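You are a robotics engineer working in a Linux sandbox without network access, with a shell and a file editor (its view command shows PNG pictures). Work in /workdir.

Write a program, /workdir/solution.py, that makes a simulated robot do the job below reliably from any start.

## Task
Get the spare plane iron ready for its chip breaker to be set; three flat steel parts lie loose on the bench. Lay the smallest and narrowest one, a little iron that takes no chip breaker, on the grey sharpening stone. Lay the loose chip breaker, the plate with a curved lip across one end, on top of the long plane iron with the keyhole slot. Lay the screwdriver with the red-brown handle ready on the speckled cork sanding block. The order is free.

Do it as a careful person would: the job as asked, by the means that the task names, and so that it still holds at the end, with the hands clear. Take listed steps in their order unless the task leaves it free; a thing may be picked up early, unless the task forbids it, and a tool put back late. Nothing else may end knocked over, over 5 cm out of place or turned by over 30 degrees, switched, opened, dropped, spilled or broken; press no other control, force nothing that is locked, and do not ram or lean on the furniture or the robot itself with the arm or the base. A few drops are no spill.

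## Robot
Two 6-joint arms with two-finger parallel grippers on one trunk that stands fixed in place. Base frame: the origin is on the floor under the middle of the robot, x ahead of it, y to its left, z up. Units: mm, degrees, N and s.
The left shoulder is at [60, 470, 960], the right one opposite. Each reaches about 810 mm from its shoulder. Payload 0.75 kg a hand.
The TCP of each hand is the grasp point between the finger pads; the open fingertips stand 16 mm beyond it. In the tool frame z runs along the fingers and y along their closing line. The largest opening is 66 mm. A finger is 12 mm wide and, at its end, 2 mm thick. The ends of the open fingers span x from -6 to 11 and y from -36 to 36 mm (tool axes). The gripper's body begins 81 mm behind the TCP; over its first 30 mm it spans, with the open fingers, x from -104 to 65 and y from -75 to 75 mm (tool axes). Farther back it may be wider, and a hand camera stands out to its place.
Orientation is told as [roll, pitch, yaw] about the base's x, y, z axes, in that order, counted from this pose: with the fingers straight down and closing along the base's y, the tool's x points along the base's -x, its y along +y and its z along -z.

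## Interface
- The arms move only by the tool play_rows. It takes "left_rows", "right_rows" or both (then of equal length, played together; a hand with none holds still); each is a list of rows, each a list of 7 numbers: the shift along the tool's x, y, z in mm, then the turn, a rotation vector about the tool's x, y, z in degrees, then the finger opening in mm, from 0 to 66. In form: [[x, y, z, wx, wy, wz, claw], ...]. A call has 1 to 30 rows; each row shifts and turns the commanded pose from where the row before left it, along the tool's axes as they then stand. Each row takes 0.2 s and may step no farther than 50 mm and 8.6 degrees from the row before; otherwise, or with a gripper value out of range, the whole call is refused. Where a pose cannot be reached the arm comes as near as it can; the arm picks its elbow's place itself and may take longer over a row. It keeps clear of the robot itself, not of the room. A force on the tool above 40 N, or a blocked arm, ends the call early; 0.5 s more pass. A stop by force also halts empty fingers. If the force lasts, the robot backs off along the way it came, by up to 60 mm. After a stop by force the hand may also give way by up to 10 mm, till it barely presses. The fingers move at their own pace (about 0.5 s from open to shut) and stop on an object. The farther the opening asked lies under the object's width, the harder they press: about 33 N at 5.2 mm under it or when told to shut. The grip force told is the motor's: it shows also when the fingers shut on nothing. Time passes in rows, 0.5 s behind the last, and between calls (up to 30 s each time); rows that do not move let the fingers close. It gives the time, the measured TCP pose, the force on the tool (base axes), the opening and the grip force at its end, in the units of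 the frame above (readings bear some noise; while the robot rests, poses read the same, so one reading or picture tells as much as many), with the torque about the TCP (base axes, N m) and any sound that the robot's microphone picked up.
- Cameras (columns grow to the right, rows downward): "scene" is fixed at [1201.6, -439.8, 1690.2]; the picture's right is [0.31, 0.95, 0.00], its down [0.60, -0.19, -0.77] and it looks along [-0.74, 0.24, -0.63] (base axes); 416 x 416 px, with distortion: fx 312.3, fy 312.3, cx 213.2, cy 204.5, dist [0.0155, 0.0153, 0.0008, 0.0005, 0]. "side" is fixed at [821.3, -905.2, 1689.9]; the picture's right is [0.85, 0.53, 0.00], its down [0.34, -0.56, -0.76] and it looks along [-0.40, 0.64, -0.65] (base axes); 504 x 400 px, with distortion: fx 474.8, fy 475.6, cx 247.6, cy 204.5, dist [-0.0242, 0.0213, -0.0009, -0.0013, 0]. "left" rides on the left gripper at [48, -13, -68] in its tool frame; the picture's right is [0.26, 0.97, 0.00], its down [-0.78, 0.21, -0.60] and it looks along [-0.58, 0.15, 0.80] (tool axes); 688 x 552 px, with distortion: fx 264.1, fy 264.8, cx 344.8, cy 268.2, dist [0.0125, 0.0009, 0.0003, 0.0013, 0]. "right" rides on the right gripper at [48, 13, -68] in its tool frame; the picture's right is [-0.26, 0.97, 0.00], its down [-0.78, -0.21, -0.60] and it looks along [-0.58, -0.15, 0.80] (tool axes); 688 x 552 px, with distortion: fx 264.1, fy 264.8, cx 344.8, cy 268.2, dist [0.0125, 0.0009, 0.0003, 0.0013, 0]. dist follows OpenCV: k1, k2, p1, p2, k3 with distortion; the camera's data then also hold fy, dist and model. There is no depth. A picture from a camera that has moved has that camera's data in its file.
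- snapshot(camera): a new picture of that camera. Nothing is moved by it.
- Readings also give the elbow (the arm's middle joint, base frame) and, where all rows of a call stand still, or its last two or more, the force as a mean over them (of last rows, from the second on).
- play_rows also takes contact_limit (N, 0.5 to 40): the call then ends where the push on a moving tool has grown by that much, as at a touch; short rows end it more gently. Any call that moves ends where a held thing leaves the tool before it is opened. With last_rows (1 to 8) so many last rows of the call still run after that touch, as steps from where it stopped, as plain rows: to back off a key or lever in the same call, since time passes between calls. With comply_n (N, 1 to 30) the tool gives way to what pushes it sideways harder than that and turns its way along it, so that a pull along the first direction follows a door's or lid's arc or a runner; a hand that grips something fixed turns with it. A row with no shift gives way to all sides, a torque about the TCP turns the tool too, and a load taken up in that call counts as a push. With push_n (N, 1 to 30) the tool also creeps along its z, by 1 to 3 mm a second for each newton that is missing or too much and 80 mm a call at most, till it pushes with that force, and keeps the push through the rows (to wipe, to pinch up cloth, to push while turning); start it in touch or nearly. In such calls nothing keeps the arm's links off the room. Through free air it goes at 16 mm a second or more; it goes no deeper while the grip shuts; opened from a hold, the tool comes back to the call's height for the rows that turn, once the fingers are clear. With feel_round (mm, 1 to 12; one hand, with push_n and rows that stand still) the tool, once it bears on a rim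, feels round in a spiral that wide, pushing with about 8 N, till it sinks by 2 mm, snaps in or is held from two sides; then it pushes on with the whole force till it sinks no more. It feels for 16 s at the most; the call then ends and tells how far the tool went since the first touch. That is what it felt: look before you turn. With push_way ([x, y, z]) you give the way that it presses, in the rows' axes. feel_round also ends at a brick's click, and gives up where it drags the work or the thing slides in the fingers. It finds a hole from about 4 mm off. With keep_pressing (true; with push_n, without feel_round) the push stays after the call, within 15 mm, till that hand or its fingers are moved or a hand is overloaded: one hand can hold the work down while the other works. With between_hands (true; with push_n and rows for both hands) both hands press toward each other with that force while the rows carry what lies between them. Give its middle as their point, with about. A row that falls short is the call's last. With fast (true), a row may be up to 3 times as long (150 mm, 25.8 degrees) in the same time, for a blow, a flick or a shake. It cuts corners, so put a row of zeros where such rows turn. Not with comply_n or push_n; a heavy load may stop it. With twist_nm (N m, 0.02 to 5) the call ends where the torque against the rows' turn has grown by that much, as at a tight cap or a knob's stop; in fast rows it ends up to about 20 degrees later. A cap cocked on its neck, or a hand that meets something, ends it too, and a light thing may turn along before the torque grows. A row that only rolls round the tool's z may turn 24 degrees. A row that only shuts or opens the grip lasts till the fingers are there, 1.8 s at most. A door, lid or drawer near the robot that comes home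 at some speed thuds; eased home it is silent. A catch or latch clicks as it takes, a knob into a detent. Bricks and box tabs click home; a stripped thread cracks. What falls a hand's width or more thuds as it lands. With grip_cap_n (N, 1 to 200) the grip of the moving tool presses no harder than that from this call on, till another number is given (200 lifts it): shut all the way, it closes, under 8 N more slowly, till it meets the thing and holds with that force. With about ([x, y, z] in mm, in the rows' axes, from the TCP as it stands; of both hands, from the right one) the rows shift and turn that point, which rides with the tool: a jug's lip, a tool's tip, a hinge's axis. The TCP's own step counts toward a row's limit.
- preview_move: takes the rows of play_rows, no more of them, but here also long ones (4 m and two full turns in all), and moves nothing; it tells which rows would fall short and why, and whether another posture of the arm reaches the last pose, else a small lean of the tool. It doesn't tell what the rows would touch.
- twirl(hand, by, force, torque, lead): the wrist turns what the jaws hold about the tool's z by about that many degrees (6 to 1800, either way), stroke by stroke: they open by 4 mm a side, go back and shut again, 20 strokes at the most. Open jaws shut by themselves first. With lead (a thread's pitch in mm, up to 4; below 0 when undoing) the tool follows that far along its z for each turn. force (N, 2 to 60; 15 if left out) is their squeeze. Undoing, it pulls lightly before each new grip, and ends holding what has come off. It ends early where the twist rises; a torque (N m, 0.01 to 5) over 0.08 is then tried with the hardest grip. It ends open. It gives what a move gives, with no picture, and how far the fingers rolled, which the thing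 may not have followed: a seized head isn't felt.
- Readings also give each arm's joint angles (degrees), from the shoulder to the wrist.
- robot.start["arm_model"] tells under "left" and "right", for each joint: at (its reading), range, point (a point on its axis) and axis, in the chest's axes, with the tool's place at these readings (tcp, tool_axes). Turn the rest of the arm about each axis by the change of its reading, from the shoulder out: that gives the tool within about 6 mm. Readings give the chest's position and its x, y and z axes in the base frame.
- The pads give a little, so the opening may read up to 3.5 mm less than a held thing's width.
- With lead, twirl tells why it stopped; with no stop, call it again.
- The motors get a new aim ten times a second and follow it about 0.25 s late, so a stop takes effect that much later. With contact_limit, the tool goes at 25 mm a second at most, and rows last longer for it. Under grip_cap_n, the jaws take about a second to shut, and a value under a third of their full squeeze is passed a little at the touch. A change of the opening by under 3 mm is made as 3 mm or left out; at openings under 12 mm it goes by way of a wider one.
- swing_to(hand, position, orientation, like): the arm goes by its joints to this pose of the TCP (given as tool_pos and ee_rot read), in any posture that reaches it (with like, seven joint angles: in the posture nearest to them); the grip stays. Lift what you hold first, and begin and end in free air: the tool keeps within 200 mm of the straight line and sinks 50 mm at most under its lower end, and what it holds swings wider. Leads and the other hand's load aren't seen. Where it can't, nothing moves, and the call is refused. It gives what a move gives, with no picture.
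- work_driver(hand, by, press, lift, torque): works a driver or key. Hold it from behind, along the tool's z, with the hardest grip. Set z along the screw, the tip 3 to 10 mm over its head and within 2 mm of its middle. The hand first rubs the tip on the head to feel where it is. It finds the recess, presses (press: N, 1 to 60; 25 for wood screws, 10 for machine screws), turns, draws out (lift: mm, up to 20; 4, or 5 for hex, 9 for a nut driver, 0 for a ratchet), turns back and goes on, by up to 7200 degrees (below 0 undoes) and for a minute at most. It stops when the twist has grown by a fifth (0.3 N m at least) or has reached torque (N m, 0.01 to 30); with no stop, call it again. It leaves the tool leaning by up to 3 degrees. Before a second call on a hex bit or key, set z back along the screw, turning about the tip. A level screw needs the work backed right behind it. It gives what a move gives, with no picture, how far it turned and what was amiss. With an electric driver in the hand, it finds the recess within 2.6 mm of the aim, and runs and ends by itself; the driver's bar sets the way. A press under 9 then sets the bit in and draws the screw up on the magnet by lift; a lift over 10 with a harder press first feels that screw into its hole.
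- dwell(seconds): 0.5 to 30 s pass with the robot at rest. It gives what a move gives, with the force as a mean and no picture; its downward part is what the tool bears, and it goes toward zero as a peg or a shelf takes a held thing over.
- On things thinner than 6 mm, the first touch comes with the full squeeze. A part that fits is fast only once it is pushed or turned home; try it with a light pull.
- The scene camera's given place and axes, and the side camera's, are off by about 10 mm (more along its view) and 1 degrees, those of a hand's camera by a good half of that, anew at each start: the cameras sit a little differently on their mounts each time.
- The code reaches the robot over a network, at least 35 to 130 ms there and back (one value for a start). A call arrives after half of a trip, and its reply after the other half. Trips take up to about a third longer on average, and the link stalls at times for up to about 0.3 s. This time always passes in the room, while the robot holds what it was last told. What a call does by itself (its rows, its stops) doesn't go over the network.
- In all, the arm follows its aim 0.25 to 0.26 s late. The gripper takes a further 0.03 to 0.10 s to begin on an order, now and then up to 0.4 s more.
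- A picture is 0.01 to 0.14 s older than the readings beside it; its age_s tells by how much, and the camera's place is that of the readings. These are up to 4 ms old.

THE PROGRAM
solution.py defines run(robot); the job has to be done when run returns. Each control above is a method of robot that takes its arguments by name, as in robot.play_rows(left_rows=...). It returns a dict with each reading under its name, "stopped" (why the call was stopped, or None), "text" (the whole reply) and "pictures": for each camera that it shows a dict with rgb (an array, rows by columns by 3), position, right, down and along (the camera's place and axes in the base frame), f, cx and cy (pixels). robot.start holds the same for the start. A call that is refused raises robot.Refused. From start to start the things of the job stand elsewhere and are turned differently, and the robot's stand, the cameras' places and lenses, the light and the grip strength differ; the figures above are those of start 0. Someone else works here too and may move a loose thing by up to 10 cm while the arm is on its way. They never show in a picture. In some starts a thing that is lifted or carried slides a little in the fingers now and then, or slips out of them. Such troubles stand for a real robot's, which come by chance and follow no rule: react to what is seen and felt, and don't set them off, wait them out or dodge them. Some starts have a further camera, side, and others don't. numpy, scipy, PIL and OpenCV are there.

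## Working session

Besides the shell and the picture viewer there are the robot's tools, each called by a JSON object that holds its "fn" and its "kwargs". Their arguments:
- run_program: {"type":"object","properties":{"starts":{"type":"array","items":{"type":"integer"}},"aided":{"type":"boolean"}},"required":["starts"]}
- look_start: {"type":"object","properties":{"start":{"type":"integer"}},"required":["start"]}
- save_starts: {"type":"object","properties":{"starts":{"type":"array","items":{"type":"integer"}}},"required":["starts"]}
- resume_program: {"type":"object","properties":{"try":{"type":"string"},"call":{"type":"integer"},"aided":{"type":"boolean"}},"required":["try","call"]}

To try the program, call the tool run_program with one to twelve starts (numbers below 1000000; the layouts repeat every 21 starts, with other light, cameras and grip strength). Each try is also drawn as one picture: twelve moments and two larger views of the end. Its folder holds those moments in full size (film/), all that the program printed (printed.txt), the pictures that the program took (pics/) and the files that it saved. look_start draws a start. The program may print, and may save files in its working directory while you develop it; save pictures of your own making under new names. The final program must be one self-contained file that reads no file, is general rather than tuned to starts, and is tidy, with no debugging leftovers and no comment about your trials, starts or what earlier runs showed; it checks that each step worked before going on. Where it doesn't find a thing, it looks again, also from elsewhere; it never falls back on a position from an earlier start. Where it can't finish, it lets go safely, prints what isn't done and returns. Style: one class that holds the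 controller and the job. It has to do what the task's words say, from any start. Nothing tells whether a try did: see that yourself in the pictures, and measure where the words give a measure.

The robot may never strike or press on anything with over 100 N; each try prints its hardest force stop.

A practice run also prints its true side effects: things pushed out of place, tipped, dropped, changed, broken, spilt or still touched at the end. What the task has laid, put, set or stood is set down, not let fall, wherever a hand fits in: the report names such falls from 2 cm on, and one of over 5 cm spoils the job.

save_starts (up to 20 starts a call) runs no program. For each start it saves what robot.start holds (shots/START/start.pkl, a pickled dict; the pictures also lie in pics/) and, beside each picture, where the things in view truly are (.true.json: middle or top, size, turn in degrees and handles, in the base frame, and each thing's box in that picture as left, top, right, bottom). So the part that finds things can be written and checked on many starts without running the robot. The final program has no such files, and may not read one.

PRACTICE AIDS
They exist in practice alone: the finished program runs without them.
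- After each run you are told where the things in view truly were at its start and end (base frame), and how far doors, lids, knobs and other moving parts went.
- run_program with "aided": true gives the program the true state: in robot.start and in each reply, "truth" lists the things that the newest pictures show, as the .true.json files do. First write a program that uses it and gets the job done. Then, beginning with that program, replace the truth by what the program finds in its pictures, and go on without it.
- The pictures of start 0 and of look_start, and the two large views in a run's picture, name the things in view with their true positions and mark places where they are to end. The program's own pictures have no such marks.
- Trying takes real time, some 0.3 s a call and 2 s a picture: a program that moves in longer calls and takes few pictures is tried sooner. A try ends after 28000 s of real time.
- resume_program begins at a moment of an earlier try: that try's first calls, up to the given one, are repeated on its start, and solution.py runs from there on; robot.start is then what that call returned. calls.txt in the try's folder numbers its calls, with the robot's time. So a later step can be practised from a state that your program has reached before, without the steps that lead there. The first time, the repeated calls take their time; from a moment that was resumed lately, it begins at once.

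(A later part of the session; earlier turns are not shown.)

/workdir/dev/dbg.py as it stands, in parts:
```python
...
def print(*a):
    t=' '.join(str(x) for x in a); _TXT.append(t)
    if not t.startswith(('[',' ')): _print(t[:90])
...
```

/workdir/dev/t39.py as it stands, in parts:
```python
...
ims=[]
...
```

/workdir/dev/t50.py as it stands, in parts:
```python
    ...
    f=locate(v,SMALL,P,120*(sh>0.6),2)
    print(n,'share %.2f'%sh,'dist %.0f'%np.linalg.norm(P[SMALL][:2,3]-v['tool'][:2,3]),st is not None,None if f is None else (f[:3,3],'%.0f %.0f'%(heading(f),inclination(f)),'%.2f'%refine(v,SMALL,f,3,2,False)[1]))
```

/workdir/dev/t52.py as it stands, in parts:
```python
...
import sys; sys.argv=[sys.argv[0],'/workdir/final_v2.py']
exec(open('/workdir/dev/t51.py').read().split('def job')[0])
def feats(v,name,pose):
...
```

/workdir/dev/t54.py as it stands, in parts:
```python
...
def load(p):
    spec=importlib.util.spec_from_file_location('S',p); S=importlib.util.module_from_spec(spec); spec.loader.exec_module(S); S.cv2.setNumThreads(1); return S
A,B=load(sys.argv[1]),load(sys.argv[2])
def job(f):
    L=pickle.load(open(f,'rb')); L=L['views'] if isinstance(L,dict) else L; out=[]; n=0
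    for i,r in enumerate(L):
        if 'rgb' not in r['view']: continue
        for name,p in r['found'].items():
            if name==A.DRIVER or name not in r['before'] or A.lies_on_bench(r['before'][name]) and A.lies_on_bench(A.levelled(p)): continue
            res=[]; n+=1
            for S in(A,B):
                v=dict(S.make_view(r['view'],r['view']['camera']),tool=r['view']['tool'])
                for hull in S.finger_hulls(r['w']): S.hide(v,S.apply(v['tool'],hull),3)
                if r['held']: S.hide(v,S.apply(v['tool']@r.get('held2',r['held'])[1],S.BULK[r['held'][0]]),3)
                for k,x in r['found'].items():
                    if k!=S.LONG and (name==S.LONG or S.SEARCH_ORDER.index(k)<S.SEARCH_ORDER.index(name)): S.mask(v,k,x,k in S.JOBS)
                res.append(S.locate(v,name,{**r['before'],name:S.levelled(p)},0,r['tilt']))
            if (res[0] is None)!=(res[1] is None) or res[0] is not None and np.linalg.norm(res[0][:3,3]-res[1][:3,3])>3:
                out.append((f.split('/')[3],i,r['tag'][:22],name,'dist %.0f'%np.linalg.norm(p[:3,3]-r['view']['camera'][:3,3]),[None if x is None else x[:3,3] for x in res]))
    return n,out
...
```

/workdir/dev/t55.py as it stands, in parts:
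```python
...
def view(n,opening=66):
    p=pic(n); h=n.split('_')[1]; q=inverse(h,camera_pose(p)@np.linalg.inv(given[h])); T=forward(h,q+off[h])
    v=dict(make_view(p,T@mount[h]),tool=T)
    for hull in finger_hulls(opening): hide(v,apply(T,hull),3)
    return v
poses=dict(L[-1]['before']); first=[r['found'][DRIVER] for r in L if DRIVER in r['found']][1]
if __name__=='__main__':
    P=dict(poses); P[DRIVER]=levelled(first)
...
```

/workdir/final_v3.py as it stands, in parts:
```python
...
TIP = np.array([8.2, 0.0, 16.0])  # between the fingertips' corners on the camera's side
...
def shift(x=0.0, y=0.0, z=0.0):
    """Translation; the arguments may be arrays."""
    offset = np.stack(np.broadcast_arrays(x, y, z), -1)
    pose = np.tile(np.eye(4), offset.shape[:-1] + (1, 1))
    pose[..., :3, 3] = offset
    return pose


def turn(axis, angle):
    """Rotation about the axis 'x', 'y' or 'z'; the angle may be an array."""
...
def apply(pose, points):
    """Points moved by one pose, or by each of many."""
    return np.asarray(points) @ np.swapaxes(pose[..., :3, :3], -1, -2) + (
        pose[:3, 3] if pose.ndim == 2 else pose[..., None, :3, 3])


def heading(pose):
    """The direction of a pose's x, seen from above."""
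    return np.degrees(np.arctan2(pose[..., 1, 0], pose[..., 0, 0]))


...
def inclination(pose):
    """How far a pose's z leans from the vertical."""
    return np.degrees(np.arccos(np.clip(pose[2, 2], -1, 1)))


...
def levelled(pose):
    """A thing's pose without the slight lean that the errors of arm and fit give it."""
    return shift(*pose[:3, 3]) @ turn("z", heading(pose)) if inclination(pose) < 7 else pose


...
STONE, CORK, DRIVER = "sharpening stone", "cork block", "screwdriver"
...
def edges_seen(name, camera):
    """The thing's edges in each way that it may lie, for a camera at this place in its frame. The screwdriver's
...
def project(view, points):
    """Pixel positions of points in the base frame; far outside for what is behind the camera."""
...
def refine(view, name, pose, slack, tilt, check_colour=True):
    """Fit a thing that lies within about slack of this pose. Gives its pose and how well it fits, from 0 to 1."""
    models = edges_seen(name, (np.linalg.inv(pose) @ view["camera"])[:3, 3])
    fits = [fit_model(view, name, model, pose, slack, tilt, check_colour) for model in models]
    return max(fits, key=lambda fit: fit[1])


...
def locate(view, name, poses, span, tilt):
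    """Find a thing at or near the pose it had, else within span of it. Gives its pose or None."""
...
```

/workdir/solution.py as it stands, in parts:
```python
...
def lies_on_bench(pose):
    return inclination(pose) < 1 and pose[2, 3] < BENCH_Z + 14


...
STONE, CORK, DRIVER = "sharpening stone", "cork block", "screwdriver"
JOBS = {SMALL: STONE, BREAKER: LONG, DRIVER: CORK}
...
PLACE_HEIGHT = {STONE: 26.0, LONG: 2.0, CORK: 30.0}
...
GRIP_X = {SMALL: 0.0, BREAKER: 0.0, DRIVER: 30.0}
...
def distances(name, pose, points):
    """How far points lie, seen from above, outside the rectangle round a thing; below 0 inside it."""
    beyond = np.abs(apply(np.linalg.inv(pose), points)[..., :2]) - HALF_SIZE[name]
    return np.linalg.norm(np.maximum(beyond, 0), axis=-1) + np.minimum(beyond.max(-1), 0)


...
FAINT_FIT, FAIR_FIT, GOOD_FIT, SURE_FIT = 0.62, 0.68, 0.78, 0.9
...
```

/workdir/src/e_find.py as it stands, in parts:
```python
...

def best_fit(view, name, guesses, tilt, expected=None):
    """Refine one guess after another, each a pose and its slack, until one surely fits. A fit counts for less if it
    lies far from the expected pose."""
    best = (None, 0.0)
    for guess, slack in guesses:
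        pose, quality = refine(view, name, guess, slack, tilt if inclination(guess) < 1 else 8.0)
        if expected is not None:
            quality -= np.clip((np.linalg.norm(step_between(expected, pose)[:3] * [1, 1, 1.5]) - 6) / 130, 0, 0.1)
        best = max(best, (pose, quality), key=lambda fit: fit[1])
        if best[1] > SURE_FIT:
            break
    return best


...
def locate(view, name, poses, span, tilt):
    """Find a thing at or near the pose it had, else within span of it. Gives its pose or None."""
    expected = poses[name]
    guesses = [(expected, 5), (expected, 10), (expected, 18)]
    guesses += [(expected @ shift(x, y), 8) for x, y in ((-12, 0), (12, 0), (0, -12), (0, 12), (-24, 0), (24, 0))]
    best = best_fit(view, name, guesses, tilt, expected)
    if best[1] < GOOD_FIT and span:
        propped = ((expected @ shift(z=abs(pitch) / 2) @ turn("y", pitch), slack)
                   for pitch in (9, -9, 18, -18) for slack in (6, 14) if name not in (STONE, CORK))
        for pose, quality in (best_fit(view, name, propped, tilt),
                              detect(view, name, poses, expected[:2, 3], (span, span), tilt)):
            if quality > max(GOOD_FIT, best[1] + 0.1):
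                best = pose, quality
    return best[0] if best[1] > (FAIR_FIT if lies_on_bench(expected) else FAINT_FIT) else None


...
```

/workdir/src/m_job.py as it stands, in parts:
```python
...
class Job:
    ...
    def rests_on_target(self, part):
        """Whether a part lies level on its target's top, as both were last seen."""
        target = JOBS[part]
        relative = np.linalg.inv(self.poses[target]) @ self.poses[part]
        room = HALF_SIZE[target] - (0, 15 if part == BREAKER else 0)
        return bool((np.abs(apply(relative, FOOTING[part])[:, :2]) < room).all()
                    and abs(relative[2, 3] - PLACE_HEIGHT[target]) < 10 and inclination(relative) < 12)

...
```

```bash
cd /workdir && cat > dev/t56.py <<'E'
exec(open('/workdir/dev/t55.py').read().split("if __name__")[0])
import cv2
P=dict(poses); P[DRIVER]=shift(614,124,910)@turn('z',170); ims=[]
for n,w in(('127',30),('133',66),('136',66),('139',51),('146',51),('151',51),('153',51),('156',25)):
    v=view(n+'_left',w); T=v['tool']
    c=locate(v,CORK,P,120,1.5)
    if n=='127': print(n,'cork',c[:3,3],heading(c)); continue
    out=[]; g=None
    for dx,dz in((0,0),(15,0),(30,0),(-15,0),(0,8),(20,8)):
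        f,q=refine(v,DRIVER,P[DRIVER]@shift(dx,0,dz),5 if dx==0 else 8,1.5)
        out.append('%s %.0f q%.2f'%(f[:3,3].round(),heading(f),q))
    g=locate(v,DRIVER,P,130 if n in('133','136') else 0,1.5)
    print(n,'tip',apply(T,TIP),'cork',None if c is None else (c[:3,3],'%.0f'%heading(c)),'locate',None if g is None else (g[:3,3],'%.0f %.0f'%(heading(g),inclination(g))),'\n     ',' '.join(out))
    im=cv2.resize(v['rgb'],None,fx=2,fy=2,interpolation=cv2.INTER_CUBIC)
    for pose,col in((P[DRIVER],(0,255,0)),(g,(0,255,255))):
        if pose is None: continue
        m=next(iter(edges_seen(DRIVER,(np.linalg.inv(pose)@v['camera'])[:3,3])))
        for x,y in project(v,apply(pose,m[0])): cv2.circle(im,(int(2*x+.5),int(2*y+.5)),1,col,-1)
    ims.append(im[100:660,500:900].copy()); cv2.putText(ims[-1],n,(5,20),0,0.7,(255,255,0),2)
Image.fromarray(np.vstack([np.hstack(ims[:4]),np.hstack(ims[4:]+[ims[0]*0])])).save('/workdir/tmp/o2030.png')
E
python3 dev/t56.py final_v3.py
```

```text
127 cork [604.5 122.6 879.8] 0.9597060298943858
133 tip [553.5 133.1 979.5] cork (array([607.4, 121.2, 877.2]), '1') locate (array([617.4, 124.1, 911.2]), '171 1') 
      [617. 124. 910.] 171 q0.74 [604. 125. 910.] 170 q0.57 [584. 129. 910.] 170 q0.00 [620. 124. 910.] 171 q0.73 [617. 124. 911.] 171 q0.84 [601. 126. 919.] 172 q0.52
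136 tip [534.1 141.1 979.8] cork (array([605.8, 121.7, 879.1]), '1') locate (array([619.7, 123.6, 910.4]), '171 0') 
      [619. 124. 911.] 171 q0.82 [598. 123. 912.] 169 q0.62 [588. 124. 914.] 166 q0.38 [624. 123. 909.] 171 q0.74 [618. 124. 912.] 171 q0.86 [596. 127. 920.] 171 q0.57
139 tip [557.4 135.7 957.3] cork (array([606.6, 121. , 878.3]), '1') locate (array([619.4, 123.2, 910.6]), '171 1') 
      [617. 124. 912.] 171 q0.80 [600. 129. 913.] 172 q0.56 [592. 133. 912.] 175 q0.35 [628. 122. 908.] 171 q0.80 [610. 124. 919.] 171 q0.90 [596. 127. 923.] 172 q0.84
146 tip [559.  134.5 930.9] cork (array([606.7, 121.4, 878.7]), '1') locate (array([617.7, 123.7, 911.6]), '171 0') 
      [614. 124. 913.] 171 q0.78 [597. 124. 914.] 169 q0.70 [592. 125. 916.] 168 q0.72 [630. 122. 909.] 170 q0.75 [614. 124. 913.] 171 q0.80 [596. 127. 919.] 171 q0.70
151 tip [549.1 138.  929.2] cork (array([619.5, 121.6, 878.4]), '1') locate (array([614.7, 123.8, 912.3]), '171 1') 
      [615. 124. 912.] 171 q0.87 [595. 127. 918.] 171 q0.72 [589. 125. 914.] 167 q0.62 [624. 123. 910.] 170 q0.75 [612. 122. 916.] 169 q0.61 [596. 127. 918.] 171 q0.74
153 tip [547.9 136.  913.1] cork (array([605.5, 120.9, 878.6]), '1') locate (array([611.4, 123.4, 910.5]), '170 1') 
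      [611. 123. 910.] 170 q0.83 [595. 126. 914.] 171 q0.83 [581. 127. 917.] 169 q0.62 [619. 124. 912.] 171 q0.78 [615. 126. 915.] 171 q0.60 [599. 126. 913.] 171 q0.76
156 tip [548.1 135.5 912.4] cork None locate (array([614.2, 124.3, 912.3]), '171 0') 
      [614. 124. 912.] 171 q0.91 [598. 125. 913.] 169 q0.93 [581. 127. 916.] 170 q0.76 [629. 121. 910.] 169 q0.83 [614. 127. 917.] 171 q0.63 [595. 127. 916.] 172 q0.74
```

View /workdir/tmp/o2030.png

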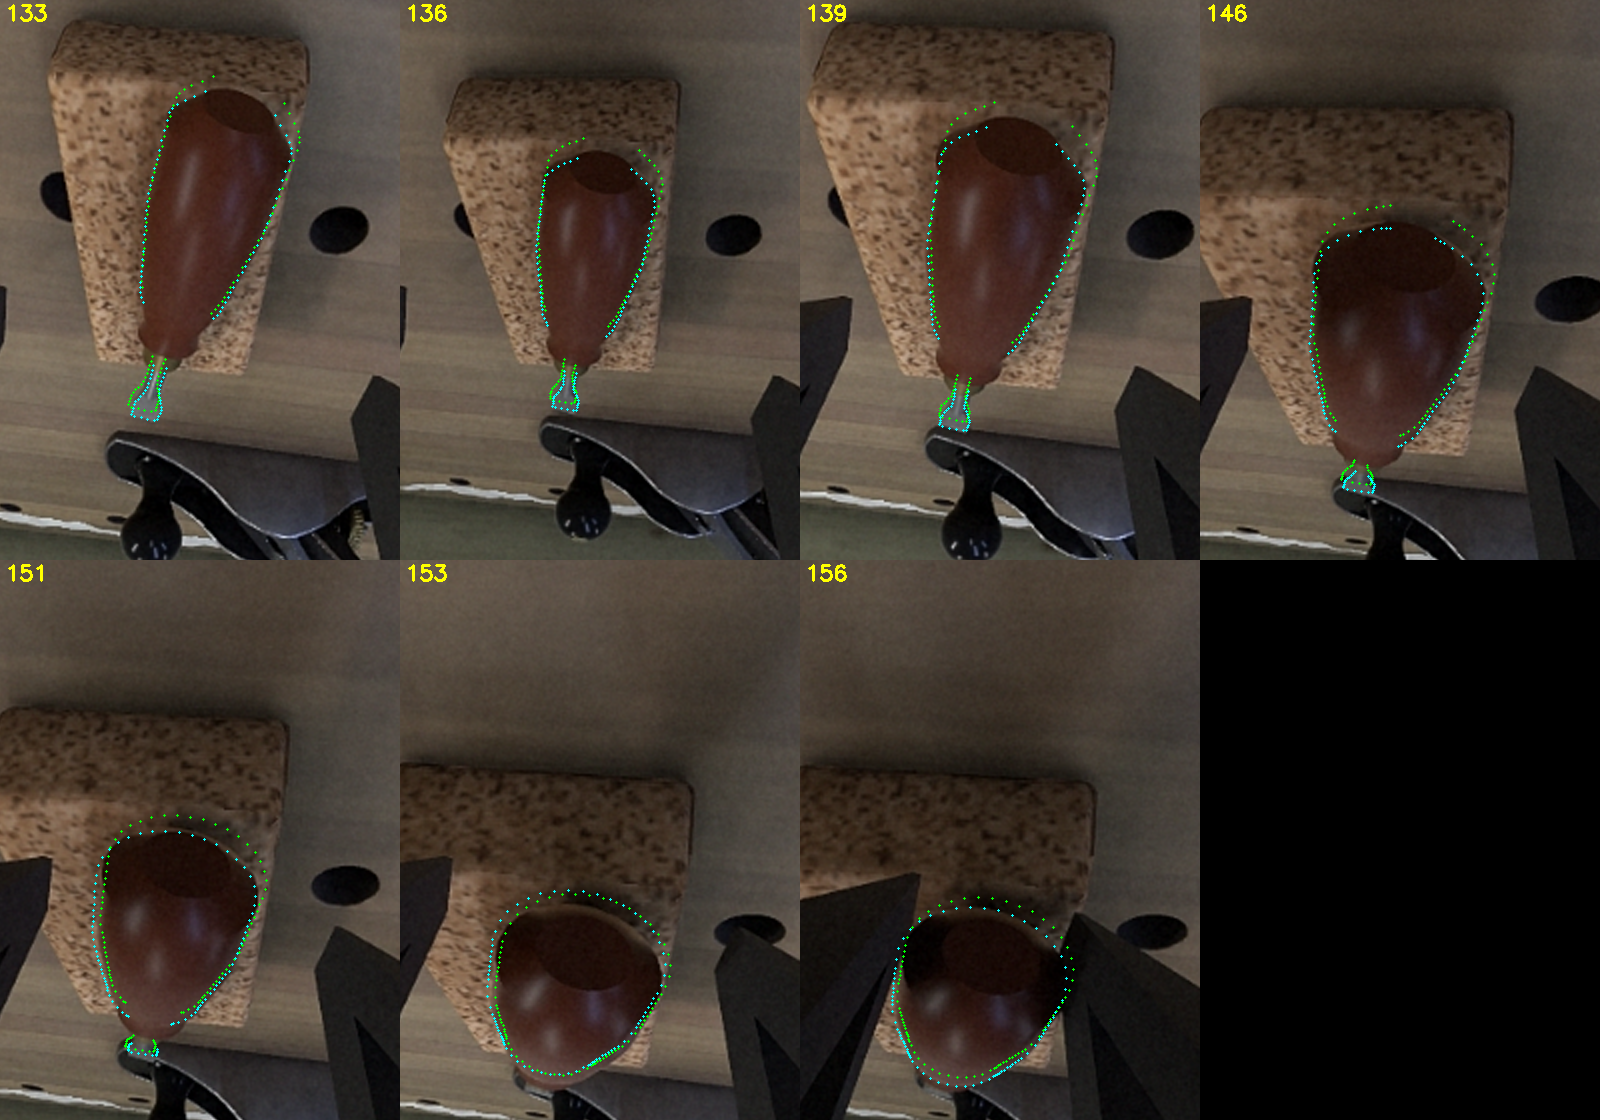

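```bash
cd /workdir && cat > dev/t57.py <<'E'
exec(open('/workdir/dev/t55.py').read().split("if __name__")[0])
rng=np.random.default_rng(1)
for n,w,d,c in(('133',66,(616,124,910,171),(605,122,880,1)),('136',66,(616,124,910,171),(605,122,880,1)),('158',25,None,(605,122,880,1)),('164',66,(650,107,910,163),(605,122,880,1))):
    print(n)
    for i in range(10):
        v=view(n+'_left',w); P=dict(poses)
        P[CORK]=shift(*(np.array(c[:3])+rng.normal(0,3,3)))@turn('z',c[3]+rng.normal(0,1))
        if d: P[DRIVER]=shift(*(np.array(d[:3])+rng.normal(0,3,3)))@turn('z',d[3]+rng.normal(0,1))
        k=locate(v,CORK,P,120,1.5)
        if k is not None: P[CORK]=k
        g=locate(v,DRIVER,P,130,1.5) if d else None
        rel=None if g is None or k is None else np.linalg.inv(levelled(k))@levelled(g)
        print('   cork',None if k is None else (k[:3,3].round(),'%.0f'%inclination(k),'%.2f'%refine(v,CORK,k,3,1.5)[1]),'driver',None if g is None else (g[:3,3].round(),'%.0f'%inclination(g),'%.2f'%refine(v,DRIVER,g,3,1.5)[1]),'' if rel is None else rel[:3,3].round())
E
python3 dev/t57.py final_v3.py | sed 's/array//g'
```

```text
133
   cork (([607., 121., 877.]), '0', '0.81') driver (([620., 125., 907.]), '0', '0.71') [13.  4. 30.]
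   cork (([607., 121., 877.]), '0', '0.81') driver (([603., 125., 919.]), '10', '0.94') [-4.  4. 42.]
   cork (([607., 121., 877.]), '1', '0.79') driver (([617., 124., 911.]), '0', '0.83') [11.  3. 33.]
   cork (([607., 121., 877.]), '1', '0.81') driver (([617., 124., 911.]), '1', '0.84') [10.  3. 34.]
   cork (([607., 121., 877.]), '0', '0.81') driver (([603., 125., 919.]), '9', '0.93') [-4.  4. 42.]
   cork (([606., 121., 877.]), '0', '0.78') driver (([603., 125., 919.]), '10', '0.94') [-3.  3. 42.]
   cork (([607., 121., 877.]), '0', '0.81') driver (([619., 124., 910.]), '0', '0.83') [11.  2. 33.]
   cork (([607., 121., 877.]), '0', '0.81') driver (([603., 125., 919.]), '10', '0.94') [-5.  4. 42.]
   cork (([607., 121., 877.]), '0', '0.81') driver (([617., 124., 911.]), '1', '0.82') [10.  2. 34.]
   cork (([606., 121., 877.]), '0', '0.79') driver (([619., 124., 910.]), '1', '0.82') [13.  2. 33.]
136
   cork (([606., 122., 879.]), '0', '0.83') driver (([620., 124., 910.]), '0', '0.89') [14.  2. 31.]
   cork (([606., 122., 879.]), '0', '0.83') driver (([620., 124., 911.]), '0', '0.86') [14.  2. 31.]
   cork (([606., 122., 879.]), '0', '0.83') driver (([620., 124., 911.]), '0', '0.86') [14.  2. 31.]
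   cork (([606., 122., 879.]), '0', '0.83') driver (([620., 124., 910.]), '1', '0.89') [14.  2. 31.]
   cork (([605., 122., 879.]), '1', '0.82') driver (([620., 124., 910.]), '0', '0.86') [14.  1. 31.]
   cork (([606., 121., 879.]), '0', '0.83') driver (([620., 124., 910.]), '0', '0.88') [14.  2. 32.]
   cork (([605., 122., 879.]), '0', '0.83') driver (([620., 124., 910.]), '0', '0.86') [14.  2. 31.]
   cork (([605., 122., 879.]), '1', '0.81') driver (([620., 124., 910.]), '0', '0.86') [14.  2. 31.]
   cork (([606., 122., 879.]), '0', '0.83') driver (([620., 124., 911.]), '1', '0.88') [14.  2. 31.]
   cork (([606., 122., 879.]), '1', '0.81') driver (([601., 126., 918.]), '9', '0.87') [-4.  5. 38.]
158
   cork (([605., 122., 880.]), '1', '0.82') driver None 
   cork (([605., 123., 880.]), '0', '0.82') driver None 
   cork (([605., 123., 880.]), '0', '0.82') driver None 
   cork (([605., 123., 880.]), '0', '0.81') driver None 
   cork (([605., 123., 880.]), '0', '0.82') driver None 
   cork (([605., 123., 880.]), '0', '0.82') driver None 
   cork (([605., 123., 880.]), '0', '0.81') driver None 
   cork (([598., 122., 880.]), '0', '0.75') driver None 
   cork (([605., 123., 880.]), '0', '0.81') driver None 
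   cork (([605., 123., 880.]), '0', '0.82') driver None 
164
   cork (([605., 121., 878.]), '0', '0.75') driver (([671., 100., 912.]), '0', '0.91') [ 65. -22.  33.]
   cork (([605., 121., 879.]), '0', '0.75') driver (([671., 100., 912.]), '1', '0.91') [ 65. -22.  33.]
   cork (([605., 121., 878.]), '0', '0.75') driver (([671., 100., 912.]), '1', '0.91') [ 65. -22.  33.]
   cork (([605., 121., 878.]), '0', '0.75') driver (([671., 100., 912.]), '1', '0.91') [ 65. -22.  33.]
   cork (([605., 121., 878.]), '1', '0.73') driver (([671., 100., 912.]), '0', '0.91') [ 65. -22.  33.]
   cork (([605., 121., 878.]), '0', '0.75') driver (([671., 100., 912.]), '0', '0.91') [ 65. -22.  33.]
   cork (([605., 121., 878.]), '0', '0.75') driver (([671., 100., 912.]), '0', '0.91') [ 65. -22.  33.]
   cork (([605., 121., 879.]), '0', '0.75') driver (([671., 100., 912.]), '0', '0.91') [ 65. -22.  33.]
   cork (([605., 121., 878.]), '0', '0.75') driver (([671., 100., 912.]), '0', '0.91') [ 65. -22.  33.]
   cork None driver (([671., 100., 911.]), '0', '0.91') 
```

```bash
cd /workdir && cp -r src src_backup_v3 && python3 - <<'E'
def sub(f,a,b,n=1):
    s=open(f).read(); assert s.count(a)==n,(f,a,s.count(a)); open(f,'w').write(s.replace(a,b))
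f='src/e_find.py'
sub(f,'''def best_fit(view, name, guesses, tilt, expected=None):''','''def is_plausible(name, pose, poses):
    """A part can't lean while its weight is well over the stone or the cork."""
    if name not in JOBS or inclination(pose) < 7:
        return True
    weight = apply(pose, [GRIP_X[name], 0, 0])
    return all(distances(block, poses[block], weight) > -12 for block in (STONE, CORK) if block in poses)


def best_fit(view, name, poses, guesses, tilt, expected=None):''')
sub(f,'''        best = max(best, (pose, quality), key=lambda fit: fit[1])
        if best[1] > SURE_FIT:''','''        if quality > best[1] and is_plausible(name, pose, poses):
            best = pose, quality
        if best[1] > SURE_FIT:''')
sub(f,'best_fit(view, name, guesses, tilt','best_fit(view, name, poses, guesses, tilt',3)
sub(f,'best_fit(view, name, propped, tilt','best_fit(view, name, poses, propped, tilt')
f='src/m_job.py'
sub(f,'and abs(relative[2, 3] - PLACE_HEIGHT[target]) < 10 and inclination(relative) < 12)','and -10 < relative[2, 3] - PLACE_HEIGHT[target] < 16 and inclination(relative) < 12)')
E
dev/build.sh final && cp solution.py cand_v4.py && cp final_v3.py solution.py; awk 'length>120' cand_v4.py
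sed -i "s/for n,w,d,c in((/for n,w,d,c in(('139',51,(618,124,910,171),(605,122,880,1)),(/; s/,('158',25,None,(605,122,880,1)),('164',66,(650,107,910,163),(605,122,880,1))//" dev/t57.py
python3 dev/t57.py cand_v4.py | sed 's/array//g; s/.*driver//' | cut -c1-70
python3 - <<'E'
s=open('/workdir/dev/t54.py').read()
s=s.replace("if name==A.DRIVER or name not in r['before'] or A.lies_on_bench(r['before'][name]) and A.lies_on_bench(A.levelled(p)): continue","if name not in A.JOBS or A.inclination(p)<5: continue")
s=s.replace("{**r['before'],name:S.levelled(p)}","{**r['before'],**{k:S.levelled(x) for k,x in r['found'].items()}}")
open('/workdir/dev/t58.py','w').write(s)
E
time timeout 500 python3 dev/t58.py final_v3.py cand_v4.py | sed 's/array//g'
```

```text
1509 solution.py
139
 (([619., 123., 911.]), '1', '0.87') [13.  2. 32.]
 (([619., 123., 911.]), '1', '0.91') [12.  2. 32.]
 (([619., 123., 911.]), '1', '0.91') [13.  2. 32.]
 (([619., 123., 911.]), '1', '0.93') [13.  2. 33.]
 (([619., 123., 911.]), '1', '0.90') [13.  2. 32.]
 (([619., 123., 911.]), '1', '0.87') [13.  2. 32.]
 (([619., 123., 911.]), '1', '0.87') [13.  2. 33.]
 (([619., 123., 910.]), '1', '0.90') [14.  2. 32.]
 (([617., 124., 912.]), '0', '0.88') [10.  2. 33.]
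 (([619., 123., 911.]), '1', '0.93') [14.  2. 32.]
133
 (([619., 124., 910.]), '1', '0.82') [12.  2. 33.]
 (([619., 124., 910.]), '1', '0.82') [12.  2. 33.]
 (([617., 124., 910.]), '0', '0.80') [11.  3. 33.]
 (([628., 123., 906.]), '0', '0.73') [20.  1. 29.]
 (([617., 124., 911.]), '0', '0.83') [11.  3. 33.]
 (([619., 124., 910.]), '1', '0.82') [12.  2. 33.]
 (([619., 124., 910.]), '1', '0.82') [13.  2. 33.]
 (([618., 124., 910.]), '0', '0.71') [11.  3. 33.]
 (([618., 124., 910.]), '0', '0.83') [11.  2. 33.]
 (([617., 124., 910.]), '0', '0.75') [10.  3. 33.]
136
 (([618., 124., 911.]), '0', '0.85') [12.  2. 32.]
 (([620., 123., 910.]), '1', '0.91') [15.  1. 31.]
 (([620., 124., 910.]), '1', '0.89') [15.  1. 31.]
 (([620., 124., 910.]), '0', '0.89') [14.  2. 31.]
 (([620., 124., 911.]), '1', '0.88') [13.  2. 32.]
 (([620., 124., 910.]), '0', '0.89') [13.  2. 31.]
 (([620., 124., 911.]), '0', '0.88') [14.  1. 31.]
 (([620., 124., 910.]), '0', '0.86') [14.  2. 31.]
 (([620., 124., 910.]), '1', '0.89') [14.  2. 31.]
 (([620., 124., 910.]), '0', '0.86') [14.  2. 31.]
019_start80 21 grasp screwdriver screwdriver dist 77 [([540., 131., 887.]), None]
019_start80 22 grasp screwdriver screwdriver dist 64 [([536., 129., 879.]), ([536., 125., 890.])]
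032_start29 119 survey  little iron dist 476 [([ 558., -165.,  901.]), ([ 551., -166.,  904.])]
finds 389
real	0m37.917s
user	1m9.109s
sys	0m4.087s
```

```bash
cd /workdir && cat > dev/t59.py <<'E'
import sys; sys.argv=[sys.argv[0],'/workdir/cand_v4.py']
exec(open('/workdir/dev/t51.py').read().split('def job')[0])
from PIL import Image
L=pickle.load(open('/workdir/runs/019_start80/log.pkl','rb')); L=L['views'] if isinstance(L,dict) else L; ims=[]
for i in range(18,24):
    r=L[i]; P={**r['before'],**r['found']}; v=view(r); im=v['rgb'].copy()
    p=P[DRIVER]; print(i,r['tag'],list(r['found']),p[:3,3],round(inclination(p)),'cork',P[CORK][:3,3],round(float(heading(P[CORK]))),'weight %.0f'%distances(CORK,P[CORK],apply(p,[30,0,0])))
    for k,col in((DRIVER,(0,255,255)),(CORK,(0,255,0))):
        for x,y in project(v,apply(P[k],next(iter(edges_seen(k,(np.linalg.inv(P[k])@v['camera'])[:3,3])))[0])): cv2.circle(im,(int(x+.5),int(y+.5)),1,col,-1)
    ims.append(im[:380,190:500])
Image.fromarray(np.hstack(ims[1:])).save('/workdir/tmp/o80.png')
E
python3 dev/t59.py
```

```text
18 grasp screwdriver ['cork block', 'screwdriver'] [533. 134. 890.] 49 cork [590. 125. 880.] 125 weight 5
19 grasp screwdriver ['cork block', 'screwdriver'] [535. 132. 889.] 49 cork [586. 126. 880.] 125 weight 2
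20 grasp screwdriver ['cork block', 'screwdriver'] [538. 131. 887.] 49 cork [577. 127. 880.] 124 weight -7
21 grasp screwdriver ['cork block', 'screwdriver'] [539. 131. 887.] 49 cork [570. 130. 881.] 124 weight -12
22 grasp screwdriver ['cork block', 'screwdriver'] [539. 133. 890.] 49 cork [572. 124. 881.] 124 weight -15
23 inspect screwdriver ['cork block', 'little iron', 'long iron'] [539. 132. 890.] 49 cork [602. 130. 877.] 126 weight 13
```

View /workdir/tmp/o80.png

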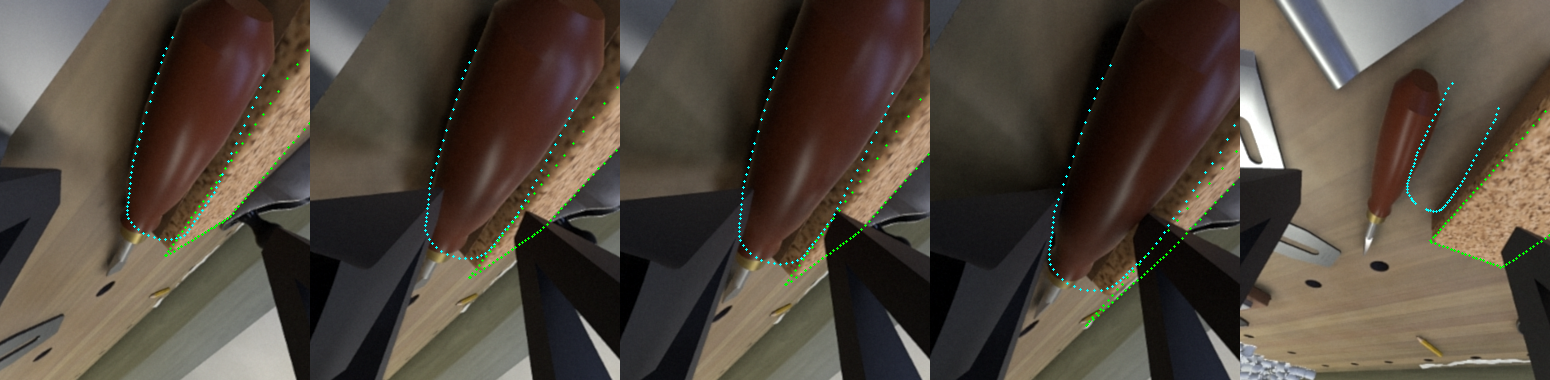

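```bash
cd /workdir && cp cand_v4.py final_v4.py && cp final_v4.py solution.py && md5sum solution.py
```

```text
d434a6988d206db36d6bf91411a6a037  solution.py
```

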